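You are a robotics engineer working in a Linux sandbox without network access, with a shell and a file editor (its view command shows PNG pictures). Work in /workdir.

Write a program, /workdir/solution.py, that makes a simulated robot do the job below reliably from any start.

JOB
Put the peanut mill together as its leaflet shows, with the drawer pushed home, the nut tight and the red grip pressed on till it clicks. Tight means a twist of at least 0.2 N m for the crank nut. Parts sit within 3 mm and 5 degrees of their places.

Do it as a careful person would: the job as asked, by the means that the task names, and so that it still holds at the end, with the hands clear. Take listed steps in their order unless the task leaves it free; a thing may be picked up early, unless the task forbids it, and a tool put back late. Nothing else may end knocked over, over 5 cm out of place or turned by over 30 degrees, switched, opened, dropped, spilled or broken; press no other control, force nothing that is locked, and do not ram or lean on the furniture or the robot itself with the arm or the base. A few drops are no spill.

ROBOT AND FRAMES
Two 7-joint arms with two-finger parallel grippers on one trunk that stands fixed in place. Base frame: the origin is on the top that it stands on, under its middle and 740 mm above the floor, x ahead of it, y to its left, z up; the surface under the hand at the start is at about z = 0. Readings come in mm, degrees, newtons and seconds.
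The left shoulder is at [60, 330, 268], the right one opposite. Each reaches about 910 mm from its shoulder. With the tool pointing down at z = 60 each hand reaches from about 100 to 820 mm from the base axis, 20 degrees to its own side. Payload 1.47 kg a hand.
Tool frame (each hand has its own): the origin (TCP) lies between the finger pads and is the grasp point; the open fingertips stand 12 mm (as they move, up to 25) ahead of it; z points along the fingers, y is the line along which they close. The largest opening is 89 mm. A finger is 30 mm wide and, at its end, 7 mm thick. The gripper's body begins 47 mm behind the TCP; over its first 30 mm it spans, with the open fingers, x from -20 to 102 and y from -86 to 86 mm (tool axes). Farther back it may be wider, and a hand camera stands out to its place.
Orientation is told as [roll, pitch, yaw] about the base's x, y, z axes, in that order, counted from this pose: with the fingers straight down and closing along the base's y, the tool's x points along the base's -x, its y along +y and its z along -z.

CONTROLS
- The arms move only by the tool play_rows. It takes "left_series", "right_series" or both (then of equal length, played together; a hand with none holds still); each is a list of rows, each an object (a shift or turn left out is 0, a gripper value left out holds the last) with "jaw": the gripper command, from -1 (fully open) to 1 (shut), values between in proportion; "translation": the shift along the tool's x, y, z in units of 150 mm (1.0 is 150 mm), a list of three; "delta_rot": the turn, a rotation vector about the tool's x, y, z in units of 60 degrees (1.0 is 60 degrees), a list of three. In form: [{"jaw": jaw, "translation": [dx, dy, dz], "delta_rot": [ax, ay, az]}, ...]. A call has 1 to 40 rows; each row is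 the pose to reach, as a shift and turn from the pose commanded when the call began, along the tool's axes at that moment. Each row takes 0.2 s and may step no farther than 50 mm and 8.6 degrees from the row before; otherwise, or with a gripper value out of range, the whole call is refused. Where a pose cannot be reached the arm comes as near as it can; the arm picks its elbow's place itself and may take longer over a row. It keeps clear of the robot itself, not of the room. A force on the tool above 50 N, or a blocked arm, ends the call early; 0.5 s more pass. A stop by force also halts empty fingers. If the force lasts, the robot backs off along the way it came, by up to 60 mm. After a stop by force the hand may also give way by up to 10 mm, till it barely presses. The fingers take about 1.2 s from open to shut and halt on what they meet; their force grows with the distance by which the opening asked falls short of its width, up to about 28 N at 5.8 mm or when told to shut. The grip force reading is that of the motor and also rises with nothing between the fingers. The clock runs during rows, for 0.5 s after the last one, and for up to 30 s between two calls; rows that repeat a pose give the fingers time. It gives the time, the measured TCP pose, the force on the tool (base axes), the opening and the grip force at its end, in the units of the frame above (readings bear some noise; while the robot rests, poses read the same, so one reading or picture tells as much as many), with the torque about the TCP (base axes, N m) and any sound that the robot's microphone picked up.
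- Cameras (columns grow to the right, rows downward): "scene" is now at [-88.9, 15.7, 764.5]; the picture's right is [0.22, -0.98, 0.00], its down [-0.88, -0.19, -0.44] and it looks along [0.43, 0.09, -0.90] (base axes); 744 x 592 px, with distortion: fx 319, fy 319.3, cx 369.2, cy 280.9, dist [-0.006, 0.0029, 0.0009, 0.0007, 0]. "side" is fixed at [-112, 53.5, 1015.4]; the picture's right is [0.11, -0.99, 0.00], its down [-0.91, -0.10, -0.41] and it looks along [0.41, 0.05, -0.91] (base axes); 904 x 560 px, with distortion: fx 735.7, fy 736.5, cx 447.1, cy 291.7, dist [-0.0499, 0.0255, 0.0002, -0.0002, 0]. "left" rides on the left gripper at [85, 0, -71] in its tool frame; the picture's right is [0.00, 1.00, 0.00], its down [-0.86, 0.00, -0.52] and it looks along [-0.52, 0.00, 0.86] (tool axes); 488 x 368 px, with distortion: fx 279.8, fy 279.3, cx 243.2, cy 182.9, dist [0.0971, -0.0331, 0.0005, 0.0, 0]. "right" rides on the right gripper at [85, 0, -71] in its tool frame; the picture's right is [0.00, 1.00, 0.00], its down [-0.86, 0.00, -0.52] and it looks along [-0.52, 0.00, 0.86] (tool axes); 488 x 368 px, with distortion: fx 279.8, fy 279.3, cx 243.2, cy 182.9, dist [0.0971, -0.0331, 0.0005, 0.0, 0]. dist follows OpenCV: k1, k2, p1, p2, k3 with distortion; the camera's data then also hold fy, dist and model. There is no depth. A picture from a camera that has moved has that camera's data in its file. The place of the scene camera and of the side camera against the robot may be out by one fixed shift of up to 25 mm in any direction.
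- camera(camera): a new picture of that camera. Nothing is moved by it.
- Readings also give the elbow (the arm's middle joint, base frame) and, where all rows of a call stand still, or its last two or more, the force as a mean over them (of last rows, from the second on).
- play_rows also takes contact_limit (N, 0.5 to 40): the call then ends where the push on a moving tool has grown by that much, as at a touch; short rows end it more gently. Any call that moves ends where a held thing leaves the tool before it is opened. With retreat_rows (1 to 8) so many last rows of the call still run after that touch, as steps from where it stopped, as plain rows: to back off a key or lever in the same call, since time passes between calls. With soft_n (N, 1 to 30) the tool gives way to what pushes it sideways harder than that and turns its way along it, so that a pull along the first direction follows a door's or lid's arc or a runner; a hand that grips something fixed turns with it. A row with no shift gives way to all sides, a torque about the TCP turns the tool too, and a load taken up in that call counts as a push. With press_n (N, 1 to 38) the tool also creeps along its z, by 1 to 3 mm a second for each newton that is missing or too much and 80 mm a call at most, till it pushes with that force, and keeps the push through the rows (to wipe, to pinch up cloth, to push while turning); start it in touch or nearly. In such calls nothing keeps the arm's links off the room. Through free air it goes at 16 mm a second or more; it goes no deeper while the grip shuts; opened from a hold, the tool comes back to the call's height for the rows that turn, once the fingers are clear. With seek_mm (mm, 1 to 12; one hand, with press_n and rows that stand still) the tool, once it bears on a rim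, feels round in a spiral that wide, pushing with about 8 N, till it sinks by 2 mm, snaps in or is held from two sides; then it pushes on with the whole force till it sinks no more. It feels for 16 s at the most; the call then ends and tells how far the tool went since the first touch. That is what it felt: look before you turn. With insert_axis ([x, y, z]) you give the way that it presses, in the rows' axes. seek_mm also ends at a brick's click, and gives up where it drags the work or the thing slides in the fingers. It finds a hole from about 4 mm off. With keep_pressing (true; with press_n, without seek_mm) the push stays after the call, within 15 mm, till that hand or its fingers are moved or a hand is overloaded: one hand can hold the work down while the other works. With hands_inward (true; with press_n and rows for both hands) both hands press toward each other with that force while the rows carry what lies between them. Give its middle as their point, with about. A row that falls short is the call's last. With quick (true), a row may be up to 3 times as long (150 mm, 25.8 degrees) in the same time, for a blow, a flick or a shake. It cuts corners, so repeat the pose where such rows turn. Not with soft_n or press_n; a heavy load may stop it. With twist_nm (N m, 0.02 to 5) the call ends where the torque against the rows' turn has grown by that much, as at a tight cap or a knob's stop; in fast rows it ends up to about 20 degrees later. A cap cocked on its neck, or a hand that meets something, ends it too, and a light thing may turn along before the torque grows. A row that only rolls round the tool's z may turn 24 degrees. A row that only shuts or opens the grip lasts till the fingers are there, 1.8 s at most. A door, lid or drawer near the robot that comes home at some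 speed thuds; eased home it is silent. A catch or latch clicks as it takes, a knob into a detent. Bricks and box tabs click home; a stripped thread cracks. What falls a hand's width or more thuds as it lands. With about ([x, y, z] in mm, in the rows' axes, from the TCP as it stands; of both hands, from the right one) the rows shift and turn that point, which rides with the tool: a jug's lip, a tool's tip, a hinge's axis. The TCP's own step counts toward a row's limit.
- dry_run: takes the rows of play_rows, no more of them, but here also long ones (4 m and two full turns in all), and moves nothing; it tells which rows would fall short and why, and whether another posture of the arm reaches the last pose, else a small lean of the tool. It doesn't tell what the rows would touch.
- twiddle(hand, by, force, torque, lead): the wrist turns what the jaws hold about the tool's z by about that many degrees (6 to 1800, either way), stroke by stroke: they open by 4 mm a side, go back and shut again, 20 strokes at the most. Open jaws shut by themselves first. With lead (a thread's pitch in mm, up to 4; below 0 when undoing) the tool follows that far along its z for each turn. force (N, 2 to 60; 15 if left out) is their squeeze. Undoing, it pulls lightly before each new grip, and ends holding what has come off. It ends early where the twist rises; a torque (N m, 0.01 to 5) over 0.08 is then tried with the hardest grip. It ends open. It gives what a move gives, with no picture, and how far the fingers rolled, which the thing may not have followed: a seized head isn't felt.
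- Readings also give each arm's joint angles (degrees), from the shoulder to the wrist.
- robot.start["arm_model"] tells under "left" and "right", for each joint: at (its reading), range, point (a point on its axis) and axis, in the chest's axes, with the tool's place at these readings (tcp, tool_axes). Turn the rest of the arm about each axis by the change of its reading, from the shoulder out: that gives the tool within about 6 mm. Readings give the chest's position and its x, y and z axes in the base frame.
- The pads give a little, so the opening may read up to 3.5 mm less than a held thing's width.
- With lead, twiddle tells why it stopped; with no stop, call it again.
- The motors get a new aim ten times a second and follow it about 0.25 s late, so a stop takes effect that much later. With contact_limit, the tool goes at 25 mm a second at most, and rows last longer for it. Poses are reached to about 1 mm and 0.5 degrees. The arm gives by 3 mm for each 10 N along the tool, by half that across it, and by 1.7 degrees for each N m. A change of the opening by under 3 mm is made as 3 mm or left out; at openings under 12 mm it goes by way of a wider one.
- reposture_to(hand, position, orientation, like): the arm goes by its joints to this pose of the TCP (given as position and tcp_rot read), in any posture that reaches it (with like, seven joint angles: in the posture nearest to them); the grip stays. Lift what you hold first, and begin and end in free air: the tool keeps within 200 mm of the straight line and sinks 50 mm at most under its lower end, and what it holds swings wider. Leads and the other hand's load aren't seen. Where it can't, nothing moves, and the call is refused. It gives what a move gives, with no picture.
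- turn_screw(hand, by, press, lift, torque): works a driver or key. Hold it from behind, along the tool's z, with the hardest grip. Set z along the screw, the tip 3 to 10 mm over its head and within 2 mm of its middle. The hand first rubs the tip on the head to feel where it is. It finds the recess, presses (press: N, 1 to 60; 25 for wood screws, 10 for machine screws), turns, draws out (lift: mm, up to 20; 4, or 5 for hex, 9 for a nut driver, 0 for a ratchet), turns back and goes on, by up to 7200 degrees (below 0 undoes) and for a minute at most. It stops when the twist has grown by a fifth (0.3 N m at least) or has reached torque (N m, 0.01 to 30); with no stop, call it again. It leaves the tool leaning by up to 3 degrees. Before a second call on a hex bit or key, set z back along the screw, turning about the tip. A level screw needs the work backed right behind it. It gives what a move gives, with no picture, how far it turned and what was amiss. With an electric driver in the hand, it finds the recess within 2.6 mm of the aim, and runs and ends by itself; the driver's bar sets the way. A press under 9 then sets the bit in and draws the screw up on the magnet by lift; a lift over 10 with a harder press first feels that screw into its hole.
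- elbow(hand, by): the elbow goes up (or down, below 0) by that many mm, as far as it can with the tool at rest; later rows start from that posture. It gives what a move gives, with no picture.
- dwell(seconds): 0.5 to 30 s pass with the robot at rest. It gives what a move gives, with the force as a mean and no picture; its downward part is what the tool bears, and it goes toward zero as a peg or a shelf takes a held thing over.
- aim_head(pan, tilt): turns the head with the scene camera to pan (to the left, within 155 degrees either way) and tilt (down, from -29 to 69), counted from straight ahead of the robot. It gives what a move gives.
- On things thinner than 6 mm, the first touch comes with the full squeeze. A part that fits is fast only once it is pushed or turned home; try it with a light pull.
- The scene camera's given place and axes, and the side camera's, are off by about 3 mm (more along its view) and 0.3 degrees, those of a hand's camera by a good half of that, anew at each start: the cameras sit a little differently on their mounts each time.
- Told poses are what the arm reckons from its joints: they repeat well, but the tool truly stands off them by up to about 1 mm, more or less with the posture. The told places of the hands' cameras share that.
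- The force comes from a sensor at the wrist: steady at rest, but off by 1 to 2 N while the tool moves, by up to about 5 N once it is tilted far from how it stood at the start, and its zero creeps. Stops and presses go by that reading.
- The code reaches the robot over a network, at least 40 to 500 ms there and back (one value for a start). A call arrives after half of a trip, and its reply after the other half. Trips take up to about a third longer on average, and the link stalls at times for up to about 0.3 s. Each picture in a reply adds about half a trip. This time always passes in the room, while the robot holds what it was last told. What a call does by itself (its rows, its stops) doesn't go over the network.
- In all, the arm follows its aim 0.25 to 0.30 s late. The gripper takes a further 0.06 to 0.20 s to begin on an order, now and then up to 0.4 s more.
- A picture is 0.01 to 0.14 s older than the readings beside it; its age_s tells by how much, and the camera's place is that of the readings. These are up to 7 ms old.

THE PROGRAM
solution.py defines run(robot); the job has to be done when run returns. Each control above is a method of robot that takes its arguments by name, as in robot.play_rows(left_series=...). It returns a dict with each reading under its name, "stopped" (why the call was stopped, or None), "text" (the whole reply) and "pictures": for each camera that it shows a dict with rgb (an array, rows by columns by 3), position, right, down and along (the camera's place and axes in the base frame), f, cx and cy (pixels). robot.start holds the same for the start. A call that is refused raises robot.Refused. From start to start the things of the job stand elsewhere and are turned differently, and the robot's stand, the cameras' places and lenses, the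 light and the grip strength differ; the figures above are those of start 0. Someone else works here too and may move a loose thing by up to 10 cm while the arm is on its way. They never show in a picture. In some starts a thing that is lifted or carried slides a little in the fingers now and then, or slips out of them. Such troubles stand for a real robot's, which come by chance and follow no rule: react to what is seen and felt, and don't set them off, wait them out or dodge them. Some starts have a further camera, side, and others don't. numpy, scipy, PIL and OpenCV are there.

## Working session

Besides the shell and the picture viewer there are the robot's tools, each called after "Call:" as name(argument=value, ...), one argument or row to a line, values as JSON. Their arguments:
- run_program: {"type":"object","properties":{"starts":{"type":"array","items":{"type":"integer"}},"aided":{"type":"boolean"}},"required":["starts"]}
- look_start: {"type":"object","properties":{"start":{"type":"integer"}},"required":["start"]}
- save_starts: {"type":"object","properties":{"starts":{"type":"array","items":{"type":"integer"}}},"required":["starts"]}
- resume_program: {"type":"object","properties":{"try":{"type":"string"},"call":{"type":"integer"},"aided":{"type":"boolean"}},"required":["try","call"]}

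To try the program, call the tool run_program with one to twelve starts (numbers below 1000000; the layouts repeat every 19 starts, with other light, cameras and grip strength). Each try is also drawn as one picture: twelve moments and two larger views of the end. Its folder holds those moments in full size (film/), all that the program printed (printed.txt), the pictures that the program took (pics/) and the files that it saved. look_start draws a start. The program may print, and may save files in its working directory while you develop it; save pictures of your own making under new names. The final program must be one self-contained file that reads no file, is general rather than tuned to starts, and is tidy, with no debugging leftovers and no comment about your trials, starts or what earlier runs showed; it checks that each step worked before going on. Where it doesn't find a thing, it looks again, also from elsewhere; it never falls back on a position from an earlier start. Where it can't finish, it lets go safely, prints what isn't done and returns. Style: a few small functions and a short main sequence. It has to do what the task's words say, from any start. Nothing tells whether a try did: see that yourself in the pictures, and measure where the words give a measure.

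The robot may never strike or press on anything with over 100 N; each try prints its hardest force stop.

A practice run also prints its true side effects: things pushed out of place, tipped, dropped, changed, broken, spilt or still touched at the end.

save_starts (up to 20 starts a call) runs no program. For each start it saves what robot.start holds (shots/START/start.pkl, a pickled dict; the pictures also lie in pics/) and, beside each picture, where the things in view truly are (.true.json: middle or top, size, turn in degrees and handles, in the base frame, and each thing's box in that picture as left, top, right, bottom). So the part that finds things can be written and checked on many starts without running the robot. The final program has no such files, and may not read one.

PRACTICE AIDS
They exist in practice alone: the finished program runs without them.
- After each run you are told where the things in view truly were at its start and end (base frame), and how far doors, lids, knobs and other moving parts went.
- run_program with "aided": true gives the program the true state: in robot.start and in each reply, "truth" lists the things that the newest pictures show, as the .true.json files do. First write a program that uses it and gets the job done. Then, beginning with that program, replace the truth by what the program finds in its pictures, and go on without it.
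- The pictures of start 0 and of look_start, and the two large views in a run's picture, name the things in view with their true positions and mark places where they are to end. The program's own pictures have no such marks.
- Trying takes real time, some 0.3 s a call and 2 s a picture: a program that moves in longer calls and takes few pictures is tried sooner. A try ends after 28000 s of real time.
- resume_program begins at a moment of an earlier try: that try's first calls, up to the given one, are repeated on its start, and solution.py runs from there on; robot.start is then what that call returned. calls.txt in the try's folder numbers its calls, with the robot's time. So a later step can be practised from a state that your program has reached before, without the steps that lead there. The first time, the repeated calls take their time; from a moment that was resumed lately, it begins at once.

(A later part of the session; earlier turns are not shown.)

```bash
cd /workdir; cat src/d_arm.py src/e_cell.py
```

```text
# ---------------------------------------------------------------- arms

CAMERA = np.array([85.0, 0.0, -71.0])
CAMERA_LOOKS = np.array([-0.516, 0.0, 0.857])
WIDEST = 88.8
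PALM = np.array([(0, y, -73, 27) for y in (-27, 0, 27)] + [(0, y, -108, 35) for y in (-20, 20)]
                + [(x, y, -56, 10) for x in (-15, 15) for y in (-42, -20, 0, 20, 42)]
                + [(0, 0, -145, 44), (-42, 0, -96, 22), (89, 0, -79, 21), (60, 0, -100, 11)], float)
FINGER = np.array([(-6, 14, -47, 10), (6, 14, -47, 10), (0, 26, -59, 10), (0, 34, -70, 10), (0, 33, -84, 10)]
                  + [(x, 7.5, -z, 7) for z in (15, 25, 35) for x in (-3, 3)]
                  + [(x, 3.5, -z, 3.5) for z in (3.3, 10, 17, 24, 31, 38) for x in (-11.8, -6, 0, 6, 11.8)], float)
ROUGH_HAND = np.r_[:len(PALM) + 7, len(PALM) + len(FINGER) + np.arange(7)]
# Balls round the arm's links: link, place from the shoulder with all joints at zero, radius.
LINKS = np.array([(0, 0, 0, z, 62) for z in (-230, -160, -90)] + [(1, 0, y, 0, 55) for y in (-35, 35)]
                 + [(1, 0, 0, z, 62) for z in (70, 140)] + [(2, 15, 0, 220, 60)]
                 + [(3, 52, y, 293, 52) for y in (-35, 35)] + [(3, -15, 0, z, 55) for z in (340, 400, 460)]
                 + [(4, -25, 0, z, 58) for z in (520, 580)] + [(4, -25, y, 635, 45) for y in (-35, 35)]
                 + [(5, -100, 0, z, 42) for z in (635, 685)], float)
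# The room that the controller wants round the first links of a hand's own arm, and round those of the other arm.
OWN_ROOM, MATE_ROOM = np.outer([25] * 3 + [30] * 4, EYE[3]), np.outer([25] * 3 + [55] * 5, EYE[3])
POST = np.array([(0, 0, 40, 62), (5, 0, 110, 62)] + [(-50 - z / 9, 0, z, 48) for z in range(150, 850, 60)], float)


# The outline of the open fingers, as the hand's camera sees it.
FINGERS = Shape(Lines([np.array(ends) * (1, side, 1) for side in (1, -1) for ends in (
    ((-11, 44.4, 10.3), (10, 44.4, 10.3)), ((-14.6, 44.4, -13), (-14.55, 44.4, 7.5)),
    ((13.7, 47.5, 11.55), (13.7, 49.8, 11.55)), ((13.7, 52.8, -1), (13.7, 52.8, 9.5)))]))


def fingertip(width):
    """How far the fingertips stand ahead of the TCP at this opening."""
    return np.sqrt(55 ** 2 - (width / 2 - 8.9) ** 2) - 30


def hand_balls(tools, width, load=None):
    """Balls (x, y, z, radius) that fill the gripper and its load, for each tool pose."""
    finger = FINGER + (0, width / 2, fingertip(width), 0)
    balls = np.vstack([PALM, finger, finger * (1, -1, 1, 1)])
    if load:
        points = apply(load[1], SHAPES[load[0]].hull)
        balls = np.vstack([balls, np.c_[points, np.ones(len(points))]])
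    placed = np.c_[balls[:, :3], np.ones(len(balls))] @ tools.transpose(0, 2, 1)
    placed[..., 3] = balls[:, 3]
    return placed


def ball_gap(a, b):
    return (norm(a[:, :, None, :3] - b[..., None, :, :3]) - a[:, :, None, 3] - b[..., None, :, 3]).min((1, 2))


class Arm:
    def __init__(self, cell, side):
        self.cell, self.side, self.held, self.helping = cell, side, None, False
        self.rest = np.array([-25.0 if side == "left" else -45.0, -20, 0, 145, 0, 55, 0])
        start = cell.robot.start
        model = start["arm_model"][side]
        self.read(start)
        self.zero, self.range = np.array(model["at"]), np.array(model["range"])
        self.point, self.axis = np.array(model["point"]) + start["chest position"], unit(np.array(model["axis"]))
        self.cross = np.array([np.cross(EYE[:3, :3], a) for a in self.axis])
        self.tool = inv(self.frames(self.q)[0, 6]) @ self.T
        self.spin = np.sign(self.axis[6] @ self.T[:3, 2])
        self.link = LINKS[:, 0].astype(int)
        upright = inv(self.frames(np.zeros(7))[0, self.link])
        self.link_balls = (upright @ np.c_[LINKS[:, 1:4] + self.point[0], np.ones(len(LINKS))][..., None])
        self.lens, self.shunned, self.trail, self.grip = EYE, [], [], 0

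    def read(self, reply):
        self.T = shift(*reply[self.side + "_position"])
        self.T[:3, :3] = Rotation.from_euler("xyz", reply[self.side + "_tcp_rot"], degrees=True).as_matrix()
        self.T = self.T @ DOWN
        self.q, self.force = (np.array(reply[self.side + k], float) for k in ("_joint angles", "_wrist_force"))
        self.width, self.twist = reply[self.side + "_gripper_width"], reply[self.side + "_moment"][2]

    # Kinematics, for many postures at once.

    def frames(self, q):
        a = np.radians(np.atleast_2d(q) - self.zero)[..., None, None]
        G = np.tile(EYE, a.shape[:2] + (1, 1))
        G[..., :3, :3] += np.sin(a) * self.cross + (1 - np.cos(a)) * (self.cross @ self.cross)
        G[..., :3, 3] = self.point - (G[..., :3, :3] @ self.point[..., None])[..., 0]
        for j in range(1, 7):
            G[:, j] = G[:, j - 1] @ G[:, j]
        return G

    def tool_at(self, q):
        return self.frames(q)[:, 6] @ self.tool

    def solve(self, goals, q, rounds=14):
        """Postures near q for the tool poses, and which of them reach their pose."""
        q, stiff = np.array(q, float), np.array([1, 1, 0.3, 1, 1, 1, 1])
        for _ in range(rounds):
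            G = self.frames(q)
            T = G[:, 6] @ self.tool
            axis = (G[..., :3, :3] @ self.axis[..., None])[..., 0]
            point = (G[..., :3, :3] @ self.point[..., None])[..., 0] + G[..., :3, 3]
            J = np.concatenate([np.cross(axis, T[:, None, :3, 3] - point), 250 * axis], 2) * stiff[:, None]
            spin = turn_of(goals[:, :3, :3] @ T[:, :3, :3].transpose(0, 2, 1))
            miss = np.c_[goals[:, :3, 3] - T[:, :3, 3], 250 * np.radians(spin)]
            step = np.degrees(J @ np.linalg.solve(J.transpose(0, 2, 1) @ J + 60 * np.eye(6), miss[..., None]))[..., 0]
            q += stiff * step / np.maximum(1, np.abs(step).max(1, keepdims=True) / 30)
            q[:, :6] = np.clip(q[:, :6], self.range[:6, 0] + 3, self.range[:6, 1] - 3)
        return q, norm(miss) < 1

    def postures(self, goals, swivel=0):
        """Postures for the tool poses with the elbow up, or swung aside."""
        out = goals[:, :2, 3] - 220 * goals[:, :2, 2] - self.point[0, :2]
        q = np.tile([0.0, 0, 0, 125, 0, 55, 0], (len(goals), 1))
        q[:, 0], q[:, 2] = heading(out.T) * np.sign(self.axis[0, 2]) - swivel, swivel
        q[:, 6] = self.spin * turn_of(inv(self.tool_at(q)) @ goals)[:, 2]
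        q, reached = self.solve(goals, q, 24)
        q[:, 6] = wrap(q[:, 6])
        return q, reached & (np.abs(q[:, 6]) < 170)

    def balls(self, q, width, load=None):
        """Balls that fill the links, and balls that fill the hand and its load."""
        G = self.frames(q)
        links = (G[:, self.link] @ self.link_balls)[..., 0]
        links[..., 3] = LINKS[:, 4]
        return links, hand_balls(G[:, 6] @ self.tool, width, load)

    def gaps(self, q, width, skip=(), load=None, mate_q=None):
        """The clearance of the arm and its load (name, pose in the tool's frame), and that from the controller's limits."""
        links, hand = self.balls(q, width, load)
        moving = np.concatenate([links[:, 5:], hand[:, ROUGH_HAND]], 1)
        mate = self.cell.mate(self)
        their_links, their_hand = mate.balls(mate.q if mate_q is None else mate_q, mate.width)
        robot = np.vstack([POST, their_links[0], their_hand[0, ROUGH_HAND]])
        room = self.cell.gap(np.concatenate([links[:, 5:] + (0, 0, 0, 6), hand], 1), skip)
        return (np.minimum(room, ball_gap(moving, robot) - 6),
                np.minimum(ball_gap(moving[:, 8:], links[:, :7] + OWN_ROOM), ball_gap(moving, their_links[:, :8] + MATE_ROOM)))

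    def gap(self, q, width=None, skip=(), load=None, mate_q=None):
        return np.minimum(*self.gaps(q, self.width if width is None else width, skip, load, mate_q))

    def reach(self, tools, width, skip=(), ways=(), mate_q=None):
        """For each tool pose the best posture at the end of the last way, and how awkward it is (inf: out of reach).

        A way (move, back) leads from the pose by a move in the room, and back along the tool.
        """
        mate = self.cell.mate(self)
        mate_q = mate_q if mate_q is not None else mate.q if mate.helping else mate.rest
        tools, swivel = np.tile(tools, (3, 1, 1)), np.repeat([0, 50, -50], len(tools))
        q, cost, worst = np.zeros((len(tools), 7)), np.full(len(tools), np.inf), np.zeros(len(tools))
        k = np.flatnonzero(np.tile(self.cell.gap(hand_balls(tools[:len(tools) // 3], width), skip) > 1.5, 3))
        first = None
        for n, (move, back) in enumerate([(EYE, 0), *ways]):
            if not len(k):
                break
            goals = move @ tools[k] @ shift(z=-back)
            q[k], reached = self.postures(goals, swivel[k]) if first is None else self.solve(goals, first[k])
            first = q.copy() if first is None else first
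            k = k[reached]
            gap, room = self.gaps(q[k], width, skip, None, mate_q)
            spare = np.minimum(q[k] - self.range[:, 0], self.range[:, 1] - q[k]).min(1)
            worst[k] = np.maximum(worst[k], 8 / np.clip(gap, 1, 15) + 12 / np.clip(spare, 1, 25) + np.maximum(0, 10 - room) / 2.5)
            k = k[(gap > 1.5) & (spare > 2.9) & (room > (1.5 if n == len(ways) else -18))]
        cost[k] = (worst + np.abs(swivel) / 40 + np.abs(q[:, 6]) / 200 + norm((q - self.q)[:, :6]) / 200)[k]
        for posture in self.shunned:
            cost += 20 * (np.abs(q - posture).max(1) < 20)
        best = cost.reshape(3, -1).argmin(0) * (len(tools) // 3) + np.arange(len(tools) // 3)
        return q[best], cost[best]

    def calibrate(self, picture):
        """Finds from the open fingers how far the camera sits from its told place."""
        view = View(picture)
        starts = [shift(*view.T[:3, :3] @ (x, y, z)) @ self.T for x in (-2, 2) for y in (-1.5, 1.5) for z in (-6, 0, 6)]
        seen = max((fit(FINGERS, T, [view], (4, 4, 6, 0.01, 0.01, 0.01), 2.5, view.T) for T in starts), key=lambda f: f[1])[0]
        self.lens = shift(*(self.T - seen)[:3, 3] @ view.T[:3, :3])

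    # Moves.

    def call(self, control, **arguments):
        reply = getattr(self.cell.robot, control)(**arguments)
        for arm in self.cell.arms:
            arm.read(reply)
        self.cell.heard += str(reply.get("heard", ""))
        return reply

    def rows(self, goal, step=30, turning=8):
        move = inv(self.T) @ goal
        way, spin = move[:3, 3], turn_of(move)
        n = int(min(40, np.ceil(max(norm(way) / step, norm(spin) / turning, 1))))
        return [{"translation": list(way * k / n / 150), "delta_rot": list(spin * k / n / 60)} for k in range(1, n + 1)]

    def play(self, rows, **options):
        return self.call("play_rows", **{self.side + "_series": rows}, **options)

    def line(self, goal, step=30, turning=8, **options):
        self.trail.append(self.T[:3, 3])
        return self.play(self.rows(goal, step, turning), **options)

    def retrace(self):
        """Goes back the way that the tool has come since it last travelled."""
        trail, self.trail = self.trail, []
        for place in trail[::-1]:
            here = self.T[:3, 3]
            if norm(place - here) > 8 and norm(place - trail[0]) < norm(here - trail[0]):
                self.play(self.rows(shift(*place - here) @ self.T, 5), contact_limit=12)

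    def dry_run(self, goal, *steps):
        return self.cell.robot.dry_run(**{self.side + "_series": self.rows(goal, *steps)})["text"]

    def may_reach(self, goal):
        """False for a pose so near to an arm's base that the controller allows it in no posture."""
        if min(norm(goal[:2, 3] - arm.point[0, :2]) for arm in self.cell.arms) > 200:
            return True
        self.cell.mate(self).park()
        return "no clear posture" not in self.dry_run(goal, 4000, 360)

    def jaws(self, width):
        return self.play([{"jaw": float(np.clip(1 - 2 * width / WIDEST, -1, 1))}])

    def free(self, a, b, margin):
        """Whether the straight way between two postures keeps the margin, as far as its ends do."""
        share = np.linspace(0, 1, 3 + int(np.abs((b - a) * (1, 1, 1, 1, 0.6, 0.6, 0.25)).max() / 1.2))[:, None]
        q = a + (b - a) * share
        gap, place = self.gap(q, load=self.held), self.tool_at(q)[:, :3, 3]
        ends = [gap[k] - 2 + 0.08 * norm(place - place[k]) for k in (0, -1)]
        return (gap > np.minimum(margin, np.minimum(*ends))).all()

    def route(self, goal, margin, attempt):
        """The shortest free chain of postures to the goal."""
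        ends = np.array([self.q, goal])
        rng, tools = np.random.default_rng(attempt), self.tool_at(ends)
        seeds = ends[0] + (ends[1] - ends[0]) * np.repeat([0, 0.33, 0.67, 1], 4)[:, None]
        lifted = self.tool_at(seeds)
        lifted[:, 2, 3] = np.minimum(tools[:, 2, 3].min() + np.tile([40, 80, 130, 190], 4), 270)
        vias, reached = self.solve(lifted, seeds)
        spread = seeds[rng.integers(16, size=40 * attempt)] + rng.normal(0, 18, (40 * attempt, 7))
        vias = np.vstack([vias[reached], np.clip(spread, self.range[:, 0] + 5, self.range[:, 1] - 5)])
        nodes = np.vstack([ends, vias[self.gap(vias, load=self.held) > margin] if len(vias) else vias])
        cost, checked = 25 + norm((nodes[:, None] - nodes) * (1, 1, 1, 1, 0.7, 0.7, 0.4)), set()
        for _ in range(80):
            length, before = dijkstra(cost, indices=0, return_predecessors=True)
            if not np.isfinite(length[1]):
                break
            path = [1]
            while path[0]:
                path.insert(0, before[path[0]])
            for a, b in zip(path, path[1:]):
                if (a, b) not in checked and not self.free(nodes[a], nodes[b], margin):
                    cost[a, b] = cost[b, a] = 0
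                    break
                checked.add((a, b))
            else:
                return nodes[path]
        return None

    def reposture(self, q):
        T = self.tool_at(q)[0] @ DOWN
        angles = cv2.RQDecomp3x3(T[:3, :3])[0]
        self.trail = []
        reply = self.call("reposture_to", hand=self.side, position=list(T[:3, 3]), orientation=list(angles), like=list(q))
        if reply["stopped"]:
            raise Trouble("the arm met something on its way")

    def travel(self, goal):
        """Goes to a posture round whatever is in the way."""
        for attempt in range(4):
            path = self.route(goal, 20 - 3 * attempt, attempt)
            if path is None:
                continue
            try:
                for a, b in zip(path, path[1:]):
                    n = int(np.ceil(np.abs((b - a) / (60, 60, 90, 60, 90, 80, 360)).max() + 1e-6))
                    for k in range(1, n + 1):
                        self.reposture(a + (b - a) * k / n)
                return
            except self.cell.robot.Refused:
                continue
        self.shunned.append(goal)
        raise Trouble("the %s arm finds no way" % self.side)

    def park(self):
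        if not self.helping and np.abs(self.rest - self.q)[:6].max() > 8:
            self.travel(np.r_[self.rest[:6], np.clip(self.q[6], -120, 120)])

    def go(self, posture):
        self.cell.mate(self).park()
        self.travel(posture)


def facing(target, distance, yaw, pitch, roll=0):
    """The tool pose from which the hand's camera has the target in the middle; at pitch 31 it looks straight down."""
    T = turn(z=yaw) @ turn(y=pitch) @ turn(x=roll) @ DOWN
    return shift(*(target - apply(T, CAMERA + CAMERA_LOOKS * distance))) @ T


# ---------------------------------------------------------------- the workplace

def outside(*beyond):
    """The distance from a box, given how far beyond each of its faces a point lies."""
    return norm(np.maximum(np.stack(beyond, -1), 0)) + np.minimum(np.max(beyond, 0), 0)


class Cell:
    """The robot and where things are believed to be."""

    def __init__(self, robot):
        self.robot, self.board, self.heard = robot, flat(330, 20, 0), ""
        self.poses, self.mill = {}, []
        self.arms = [Arm(self, side) for side in ("left", "right")]

    def mate(self, arm):
        return self.arms[arm is self.arms[0]]

    def off_board(self, points):
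        x, y, _ = np.moveaxis(apply(inv(self.board), points), -1, 0)
        return outside(np.abs(x) - 170, np.abs(y) - 380)

    def gap(self, balls, skip=()):
        """The clearance of sets of balls from the table, board, leaflet, walls, shelves, screens and parts."""
        points, radius = balls[..., :3], balls[..., 3]
        x, _, z = np.moveaxis(points, -1, 0)
        bx, by, _ = np.moveaxis(apply(inv(self.board), points), -1, 0)
        room = np.min([outside((174 + 0.5 * z - bx) * 0.89, np.abs(by) - 290, z - 270), 365 - bx, 760 - by,
                       outside(-bx, 590 - z), outside(520 - by, 590 - z), outside(x + 195, z - 420)], 0)
        gap = np.min([room - 4, z, outside(self.off_board(points), z - BOARD_TOP)], 0)
        for name, T in self.poses.items():
            shape = SHAPES[name]
            near = norm(points - apply(T, shape.middle)) - radius < shape.radius + 30
            if name not in skip and near.any():
                gap[near] = np.minimum(gap[near], shape.gap(apply(inv(T), points[near])))
        return (gap - radius).min(1, initial=99)

    def look(self, arm):
        view = View(self.robot.camera(camera=arm.side)["pictures"][arm.side], arm.lens)
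        view.block(np.vstack([balls[0] for a in self.arms for balls in a.balls(a.q, a.width)]))
        return view

    def look_at(self, point, yaw=None, pitch=18, distance=300, arms=None):
        """Brings a free hand's camera above the point, as near as can be to the given yaw and pitch, and looks."""
        options = np.array(list(itertools.product((distance, distance - 40), range(0, 360, 20), pitch + np.arange(-24, 49, 12))))
        tools = np.array([facing(np.array(point), *option) for option in options])
        wish = (distance - options[:, 0]) / 40 + np.abs(options[:, 2] - pitch) / 12 + np.maximum(0, 170 - tools[:, 2, 3]) / 10
        if yaw is not None:
            wish += np.abs(wrap(options[:, 1] - yaw)) / 20
        plans = []
        for arm in arms or [a for a in self.arms if not a.held and not a.helping]:
            q, cost = arm.reach(tools, WIDEST)
            cost += wish + norm(q - arm.q) / 150
            plans.append((cost.min(), arm, q[cost.argmin()]))
        cost, arm, q = min(plans, key=lambda plan: plan[0])
        if cost == np.inf:
            raise Trouble("no hand can look there")
        arm.go(q)
        return self.look(arm)

    def others(self, name):
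        held = [(a.held[0], a.T @ a.held[1]) for a in self.arms if a.held]
        return [(SHAPES[n], T) for n, T in {**self.poses, **dict(held)}.items() if n != name]
```

```bash
cd /workdir; cat src/f_find.py src/g_plan.py
```

```text
# ---------------------------------------------------------------- finding things

TILE = 42
GRID = np.array(list(itertools.product(np.arange(-19.5, 20, 3), repeat=2)), np.float32)
SURVEY = ((290, 100, 0), (290, 330, 20), (420, 330, 170), (420, 100, 180), (170, 60, 150), (170, 260, None))
BY_SIZE = ("body", "hopper", "guide", "drawer", "ring", "crank", "spindle", "stand", "grip", "nut")
FOUND = 0.26
LEANS = [turn(x, y) for x, y in ((0, 0), (20, 0), (-20, 0), (0, 20), (0, -20))]


def guesses(shape, rest, yaws, places, views, maps):
    """The best few poses of a thing that rests in the given way near one of the places."""
    scores = sweep(shape, rest, yaws, places, GRID, views, maps)
    found = []
    for k in np.argsort(-scores, None)[:600]:
        tile, yaw, cell = np.unravel_index(k, scores.shape)
        T = flat(*places[tile] + (*GRID[cell], 0), yaws[yaw]) @ rest
        if all(np.abs(apply(T, shape.hull) - apply(other, shape.hull)).max() > 12 for other in found):
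            found.append(T)
        if len(found) == 5:
            break
    return found


def colour(points, views):
    """The shares of red, green and blue at the points; None if no view shows them."""
    seen = [v.rgb[tuple(v.project(p).astype(int)[::-1])] + 4.0 for v in views for p in points if v.shows(p)]
    return np.median([rgb / rgb.sum() for rgb in seen], 0) if seen else None


def match(cell, name, T, views, doubt, blur=3):
    """Fits a part; gives its pose and how well it matches."""
    shape = SHAPES[name]
    T, share, count = fit(shape, T, views, doubt, blur, others=cell.others(name))
    tint = colour(apply(T, shape.middle) + 5 * np.vstack([EYE[:2, :3], -EYE[:2, :3]]), views)
    if name in ("grip", "nut") and tint is not None and (tint[0] - tint[1] > 0.22) != (name == "grip"):
        share /= 2
    if cell.gap(np.c_[apply(T, shape.hull), np.zeros(len(shape.hull))][None], (name,))[0] < -4:
        share /= 2
    return T, share * count / (count + 15)


def search(cell, name, views, near=None):
    """The pose, resting or leaning, in which a thing best matches the views, and how well."""
    shape = SHAPES[name]
    maps = [view.edge_maps(2, cell.others(name)) for view in views]
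    places = np.array(list(itertools.product(range(70, 600, TILE), range(-470, 560, TILE), (0, BOARD_TOP))), float)
    off = cell.off_board(places)
    places = places[np.where(places[:, 2] > 0, off < 25, off > -20)]
    if near is not None:
        places = places[norm(places[:, :2] - near[:2]) < 160]
    found = []
    for stance in STANCES[name]:
        period = SYMMETRY.get(name, 360) if abs(stance[2, 2]) > 0.99 else 360
        yaws = np.arange(0, period, 450 / max(20, shape.radius))
        starts = guesses(shape, resting(name, stance), yaws, places, views, maps)
        level = sorted((match(cell, name, T, views, (4, 4, 0.7, 0.3, 0.3, 5)) for T in starts), key=lambda f: -f[1])
        leaning = [match(cell, name, about(apply(T, shape.middle), lean) @ T, views, (5, 5, 5, 8, 8, 5), 4)
                   for T, _ in level[:2] for lean in LEANS]
        odds = 1 if stance is STANCES[name][0] or name in ("grip", "spindle") else 0.85
        found += [(T, odds * share) for T, share in level] + [(T, 0.9 * odds * share) for T, share in leaning]
        found.sort(key=lambda f: -f[1])
        if DEBUG: DEBUG(name, stance, found)
        if found[0][1] > 0.33:
            break
    return found[0]


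def find_board(cell, views):
    places = np.array(list(itertools.product(range(290, 400, TILE), range(-80, 150, TILE), [0])))
    starts = guesses(SHAPES["board"], EYE, np.linspace(-4, 4, 9), places, views, [v.edge_maps(3, []) for v in views])
    cell.board = max((fit(SHAPES["board"], T, views, (8, 8, 0.1, 0.01, 0.01, 1), 4) for T in starts), key=lambda f: f[1])[0]


def glances(cell, looks):
    """The views (point, yaw, pitch, distance) that a hand can get."""
    views = []
    for look in looks:
        with contextlib.suppress(Trouble):
            views.append(cell.look_at(*look))
    return views


def face_opening(cell, views):
    """Turns the body's pose so that its -y side is the one that is not brown wood."""
    T = cell.poses["body"]
    sides = [T @ turn(z=yaw) for yaw in (0, 90, 180, 270)]
    views += glances(cell, [(apply(side, (0, -30, 40)), heading(side[:, 1]), 0, 280) for side in sides])
    patch = [(x, -50, z) for x in (-12, 0, 12) for z in (18, 26)]
    tints = [colour(apply(side, patch), [v for v in views if unit(apply(inv(side), v.T[:3, 3]) - patch[0])[1] < -0.25])
             for side in sides]
    brown = np.array([np.nan if tint is None else tint[0] - tint[2] for tint in tints])
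    if DEBUG: print("brown", brown)
    side = sides[np.nan_to_num(brown, nan=0.55 * np.nanmax(brown)).argmin()]
    cell.poses["body"] = match(cell, "body", side, views, (3, 3, 0.3, 0.1, 0.1, 2))[0]


def survey(cell):
    """Looks over the whole workplace and finds all things that are not yet on the mill."""
    views = glances(cell, [((x, side * y, BOARD_TOP), yaw and side * yaw, 18, 320) for side in (1, -1) for x, y, yaw in SURVEY])
    find_board(cell, views)
    loose = [name for name in BY_SIZE if name not in cell.mill]
    for name in loose:
        cell.poses.pop(name, None)
    for name in loose:
        T, share = search(cell, name, views)
        if share > FOUND:
            cell.poses[name] = T
            if name == "body":
                face_opening(cell, views)


def confirm(cell, name, views, doubt=(4, 4, 0.7, 0.5, 0.5, 4)):
    """Refines the pose of a thing; False if the views don't show it there."""
    T, share = match(cell, name, cell.poses[name], views, doubt)
    if share > FOUND:
        cell.poses[name] = T
    return share > FOUND


def look_round(cell, name):
    """Searches for a thing round the place where it was last seen."""
    last = cell.poses.pop(name)
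    middle = apply(last, SHAPES[name].middle)
    views = glances(cell, [(middle, yaw, 15, 300) for yaw in (0, 120, 240)])
    starts = [shift(z=rise) @ about(middle, lean) @ last for lean in LEANS for rise in (0, 8)]
    T, share = max((match(cell, name, T, views, (5, 5, 5, 8, 8, 5), 4) for T in starts), key=lambda f: f[1])
    if share < 0.36:
        T, share = max((T, 0.9 * share), search(cell, name, views, middle), key=lambda f: f[1])
    if share > FOUND:
        cell.poses[name] = T
    return views


def locate(cell, name):
    """Makes sure where a loose thing is now: looks at its place, then round it, then everywhere."""
    if name in cell.poses and not confirm(cell, name, glances(cell, [(apply(cell.poses[name], SHAPES[name].middle), None, 18, 260)])):
        look_round(cell, name)
    if name not in cell.poses:
        survey(cell)
    if name not in cell.poses:
        raise Trouble("the %s is nowhere to be seen" % name)


def check_mill(cell):
    """Looks whether the mill still stands where it did, and follows it if not."""
    last = cell.poses["body"]
    if confirm(cell, "body", glances(cell, [(apply(last, (0, 0, 50)), None, 18, 300)]), (3, 3, 0.3, 0.1, 0.1, 2)):
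        return
    views = look_round(cell, "body")
    if "body" not in cell.poses:
        cell.poses["body"] = last
        raise Trouble("the body is not where it was")
    yaw = heading(last[:, 0])
    cell.poses["body"] = flat(*cell.poses["body"][:2, 3], BOARD_TOP, yaw + wrap(heading(cell.poses["body"][:, 0]) - yaw, 90))
    for name in cell.mill[1:]:
        cell.poses[name] = cell.poses["body"] @ inv(last) @ cell.poses[name]
    if "drawer" not in cell.mill:
        face_opening(cell, views)
DEBUG = None


# ---------------------------------------------------------------- taking and setting down

ALL_ROUND = range(0, 360, 30)
# Where each part can be held: the place between the pads (which close along its y), the width there,
# and how far the fingertips reach past that place.
HOLDS = {
    "body": [(shift(z=71.5), 72, 4)],
    "drawer": [(flat(0, -12.5, 25, 90), 55, 12), (shift(0, 56.5, 32), 3, 6)],
    "ring": [(shift(z=17), 52, 4.5)],
    "spindle": [(shift(z=82), 12, 12), (shift(z=60), 12, 4.5)],
    "hopper": [(shift(0, 48.6, 52), 3, 4), (shift(z=6.4), 61.6, 3)],
    "guide": [(shift(z=17), 23, 4.5)],
    "crank": [(shift(z=7), 22, 4.5)],
    "nut": [(shift(z=9), 27.4, 4.5)],
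    "grip": [(shift(z=26.7), 27.8, 6), (shift(z=18) @ turn(90), 36, 4),
             *[(shift(z=18) @ turn(slant), width, 4) for slant, width in ((65, 40), (115, 40), (35, 37), (145, 37))]],
}
LIFT = (shift(z=13), 0), (shift(z=25), 45)


def pinch(width, depth, pitch=0, aside=0):
    """The tool pose that holds the origin from above."""
    return turn(y=pitch) @ DOWN @ shift(aside, 0, depth - fingertip(width))


def opening(width):
    return min(width + 26, WIDEST)


@functools.cache
def grasps_of(name):
    """For each hold: its width, the tool poses (in the part's frame) that keep clear of the part, and their drawbacks."""
    result = []
    for rank, (place, width, depth) in enumerate(HOLDS[name]):
        options = np.array(list(itertools.product(ALL_ROUND if name in SYMMETRY else [0], (0, 180), range(-165, 181, 15), (0, -8, 8))))
        tools = np.array([turn(z=spin) @ place @ turn(z=flip) @ pinch(width, depth, pitch, aside)
                          for spin, flip, pitch, aside in options])
        tools, distinct = np.unique(tools.round(9) + 0.0, axis=0, return_index=True)
        options = options[distinct]
        clear = np.ones(len(tools), bool)
        for jaws, back, margin in (width, 0, -3), (width + 9, 0, 2), (opening(width), 0, 1.5), (opening(width), 25, 1.5):
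            balls = hand_balls(tools @ shift(z=-back), jaws)
            clear &= (SHAPES[name].gap(balls[..., :3]) - balls[..., 3]).min(1) > margin
        result.append((width, tools[clear], (min(rank ** 3, 8) + np.abs(options[:, 3]) / 8)[clear]))
    return result


def slant_cost(tools):
    """The drawback of a tool that does not point down, above all with its camera underneath."""
    return 4 * np.abs(1 + tools[..., 2, 2]) ** 0.75 + 2 * np.maximum(0, -tools[..., 2, 0]) + 50 * np.maximum(0, tools[..., 2, 2] - 0.2)


def plan_move(cell, name, goals, ways, arms=None, mate_q=None):
    """How best to take a part so that it can be brought to one of the goals: (arm, grasp, width, posture) or None."""
    best, plan = 60, None
    for (width, grasps, drawback), arm in itertools.product(grasps_of(name), arms or cell.arms):
        tools = cell.poses[name] @ grasps
        drawback = drawback + slant_cost(tools) + slant_cost(goals[0] @ grasps)
        level = (np.abs(tools[:, 2, 1]) < 0.5) & (np.abs((goals[0] @ grasps)[:, 2, 1]) < 0.3)
        usable = np.flatnonzero((drawback < 20) & (tools[:, 2, 2] < -0.3) & level)
        usable = usable[cell.gap(hand_balls(tools[usable], width), (name,)) > 1.5]
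        postures, cost = arm.reach(tools[usable], opening(width), (name,), (*LIFT, (EYE, 60)))
        cost += drawback[usable]
        for k in np.argsort(cost)[:40]:
            if cost[k] + 1.5 >= best:
                break
            there = place_costs(cell, arm, name, goals @ grasps[usable[k]], width, ways, mate_q)[1].min()
            if cost[k] + there < best and arm.may_reach(tools[usable[k]]):
                best, plan = cost[k] + there, (arm, grasps[usable[k]], width, postures[k])
    return plan


def place_costs(cell, arm, name, tools, width, ways, mate_q=None):
    postures, cost = arm.reach(tools, width + 14, (name,), ((EYE, 50), *ways), mate_q)
    return postures, np.where(cell.gap(hand_balls(tools, width), (name,)) > 0.5, cost, np.inf)


def clasp(cell, name, arm, grasp, width, posture):
    arm.jaws(WIDEST)
    arm.go(posture)
    if not confirm(cell, name, [cell.look(arm)]):
        raise Again("the %s is not where it was" % name)
    goal = cell.poses[name] @ grasp
    arm.jaws(opening(width))
    if "short" in arm.dry_run(goal, 10):
        arm.shunned.append(posture)
        raise Again("the %s lies too near to the robot" % name)
    for back, step in (35, 10), (12, 5), (0, 2):
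        arm.line(goal @ shift(z=-back), step, contact_limit=5)
        if norm((goal @ shift(z=-back) - arm.T)[:3, 3]) > 3.5:
            raise Trouble("the fingers met something beside the %s" % name)
    in_hand = inv(arm.T) @ cell.poses[name]
    arm.jaws(0)
    if arm.width < width / 2:
        raise Trouble("the fingers missed the %s" % name)
    arm.held, arm.grip = (name, shift(y=(inv(grasp) - in_hand)[1, 3]) @ in_hand), arm.width
    del cell.poses[name]


def take(cell, name, arm, *grasp):
    clasp(cell, name, arm, *grasp)
    start = arm.T
    for (rise, back), step in zip(LIFT, (4, 12)):
        arm.line(rise @ start @ shift(z=-back), step)
    arm.trail = []
    check_hold(cell, arm, cell.look(arm))


def check_hold(cell, arm, *views):
    """Finds how the part now sits in the fingers."""
    name, in_hand = arm.held
    if arm.width < arm.grip - 3:
        raise Trouble("the %s slipped out" % name)

    def refit(move, doubt):
        T, share, _ = fit(SHAPES[name], arm.T @ move @ in_hand, views, doubt, 2.5, arm.T)
        return share, T

    share, T = refit(EYE, (1.5, 0.4, 1, 1.5, 3, 3))
    if DEBUG: print("  hold", name, round(share, 2), end=" ")
    if share < 0.4:
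        pad = (0, 0, fingertip(arm.width) - 5)
        slips = [about(pad, turn(0, pitch, spin)) @ shift(x, 0, z)
                 for x, z, pitch, spin in itertools.product((-3, 3), (0, 5), (0, -14, 14), (0, -18, 18))]
        slid, slid_to = max((refit(slip, (3, 1, 3, 5, 7, 7)) for slip in slips), key=lambda f: f[0])
        if DEBUG: print("slid", round(slid, 2), end=" ")
        if slid > share + 0.06:
            share, T = slid, slid_to
    if DEBUG: print((inv(arm.T) @ T - in_hand)[:3, 3].round(1), turn_of(inv(arm.T) @ T @ inv(in_hand)).round())
    if share < 0.2:
        raise Trouble("the %s does not sit well in the fingers" % name)
    arm.held = name, inv(arm.T) @ T


def carry(cell, arm, goals, ways):
    """Brings the held part to the end of the last way from the goal that suits best, and gives that goal."""
    name, in_hand = arm.held
    postures, cost = place_costs(cell, arm, name, goals @ inv(in_hand), arm.width, ways)
    if cost.min() == np.inf:
        raise Trouble("the %s can't be brought to its place" % name)
    arm.go(postures[cost.argmin()])
    return goals[cost.argmin()]


def steer(arm, pose, step=10, **options):
    """Moves the held part to a pose."""
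    return arm.line(pose @ inv(arm.held[1]), step, **options)


def withdraw(arm):
    """Opens the fingers a little and draws the hand back along them."""
    arm.jaws(arm.width + 14)
    arm.line(arm.T @ shift(z=-50), 8)
    arm.jaws(WIDEST)
    arm.helping, arm.trail = False, []


def let_go(cell, arm):
    name, in_hand = arm.held
    cell.poses[name], arm.held = arm.T @ in_hand, None
    withdraw(arm)


# The room that the drawer needs in front of the body.
RUNWAY = Box((-47, 47), (-176, -70), (12.5, 80))


def free_poses(cell, name, stance):
    """Poses on the board, clear of everything, where both arms reach well."""
    spots = apply(cell.board, list(itertools.product(range(-120, 121, 30), range(-330, 331, 30), [BOARD_TOP])))
    taken = [apply(T, SHAPES[n].hull) for n, T in cell.poses.items()]
    if "drawer" not in cell.mill:
        taken.append(apply(cell.poses["body"], RUNWAY.points[::4]))
    room = np.minimum(norm(spots[:, None, :2] - np.vstack(taken)[:, :2]).min(1), 15 - cell.off_board(spots))
    room -= norm(apply(resting(name, stance), SHAPES[name].hull)[:, :2]).max()
    score = norm(spots[:, :2] - (330, 0)) / 5 - np.minimum(room, 55) + 1000 * (room < 15)
    return np.array([flat(*spot, yaw) @ resting(name, stance) for spot in spots[np.argsort(score)[:6]] for yaw in ALL_ROUND])


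def set_down(cell, arm, goals):
    goal = carry(cell, arm, goals, ((shift(z=60), 0),))
    with contextlib.suppress(Trouble):
        check_hold(cell, arm, cell.look(arm))
    if not steer(arm, shift(z=12) @ goal, 5, contact_limit=5)["stopped"]:
        steer(arm, shift(z=-8) @ goal, 1, contact_limit=4)
    let_go(cell, arm)


def stances_for(name):
    """The ways to set a part down, the most upright first; the spindle would topple."""
    return STANCES[name][1:] if name == "spindle" else sorted(STANCES[name], key=tilt_of)


def restage(cell, name):
    """Sets a part down on a free spot, as nearly upright as it can be got in one go."""
    for stance in stances_for(name):
        goals = free_poses(cell, name, stance)
        plan = plan_move(cell, name, goals, ((shift(z=60), 0),))
        if plan:
            take(cell, name, *plan)
            return set_down(cell, plan[0], goals)
    raise Trouble("no hand can take the %s" % name)


def fetch(cell, name, goals, ways, arms=None, mate_q=None):
    """Takes a part so that it can be brought to one of the goals; sets it down elsewhere first if need be."""
    for _ in range(10):
        locate(cell, name)
        plan = plan_move(cell, name, goals, ways, arms, mate_q)
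        with contextlib.suppress(Again):
            if plan:
                take(cell, name, *plan)
                return plan[0]
            restage(cell, name)
    raise Trouble("the %s can't be taken in a way that suits its place" % name)
```

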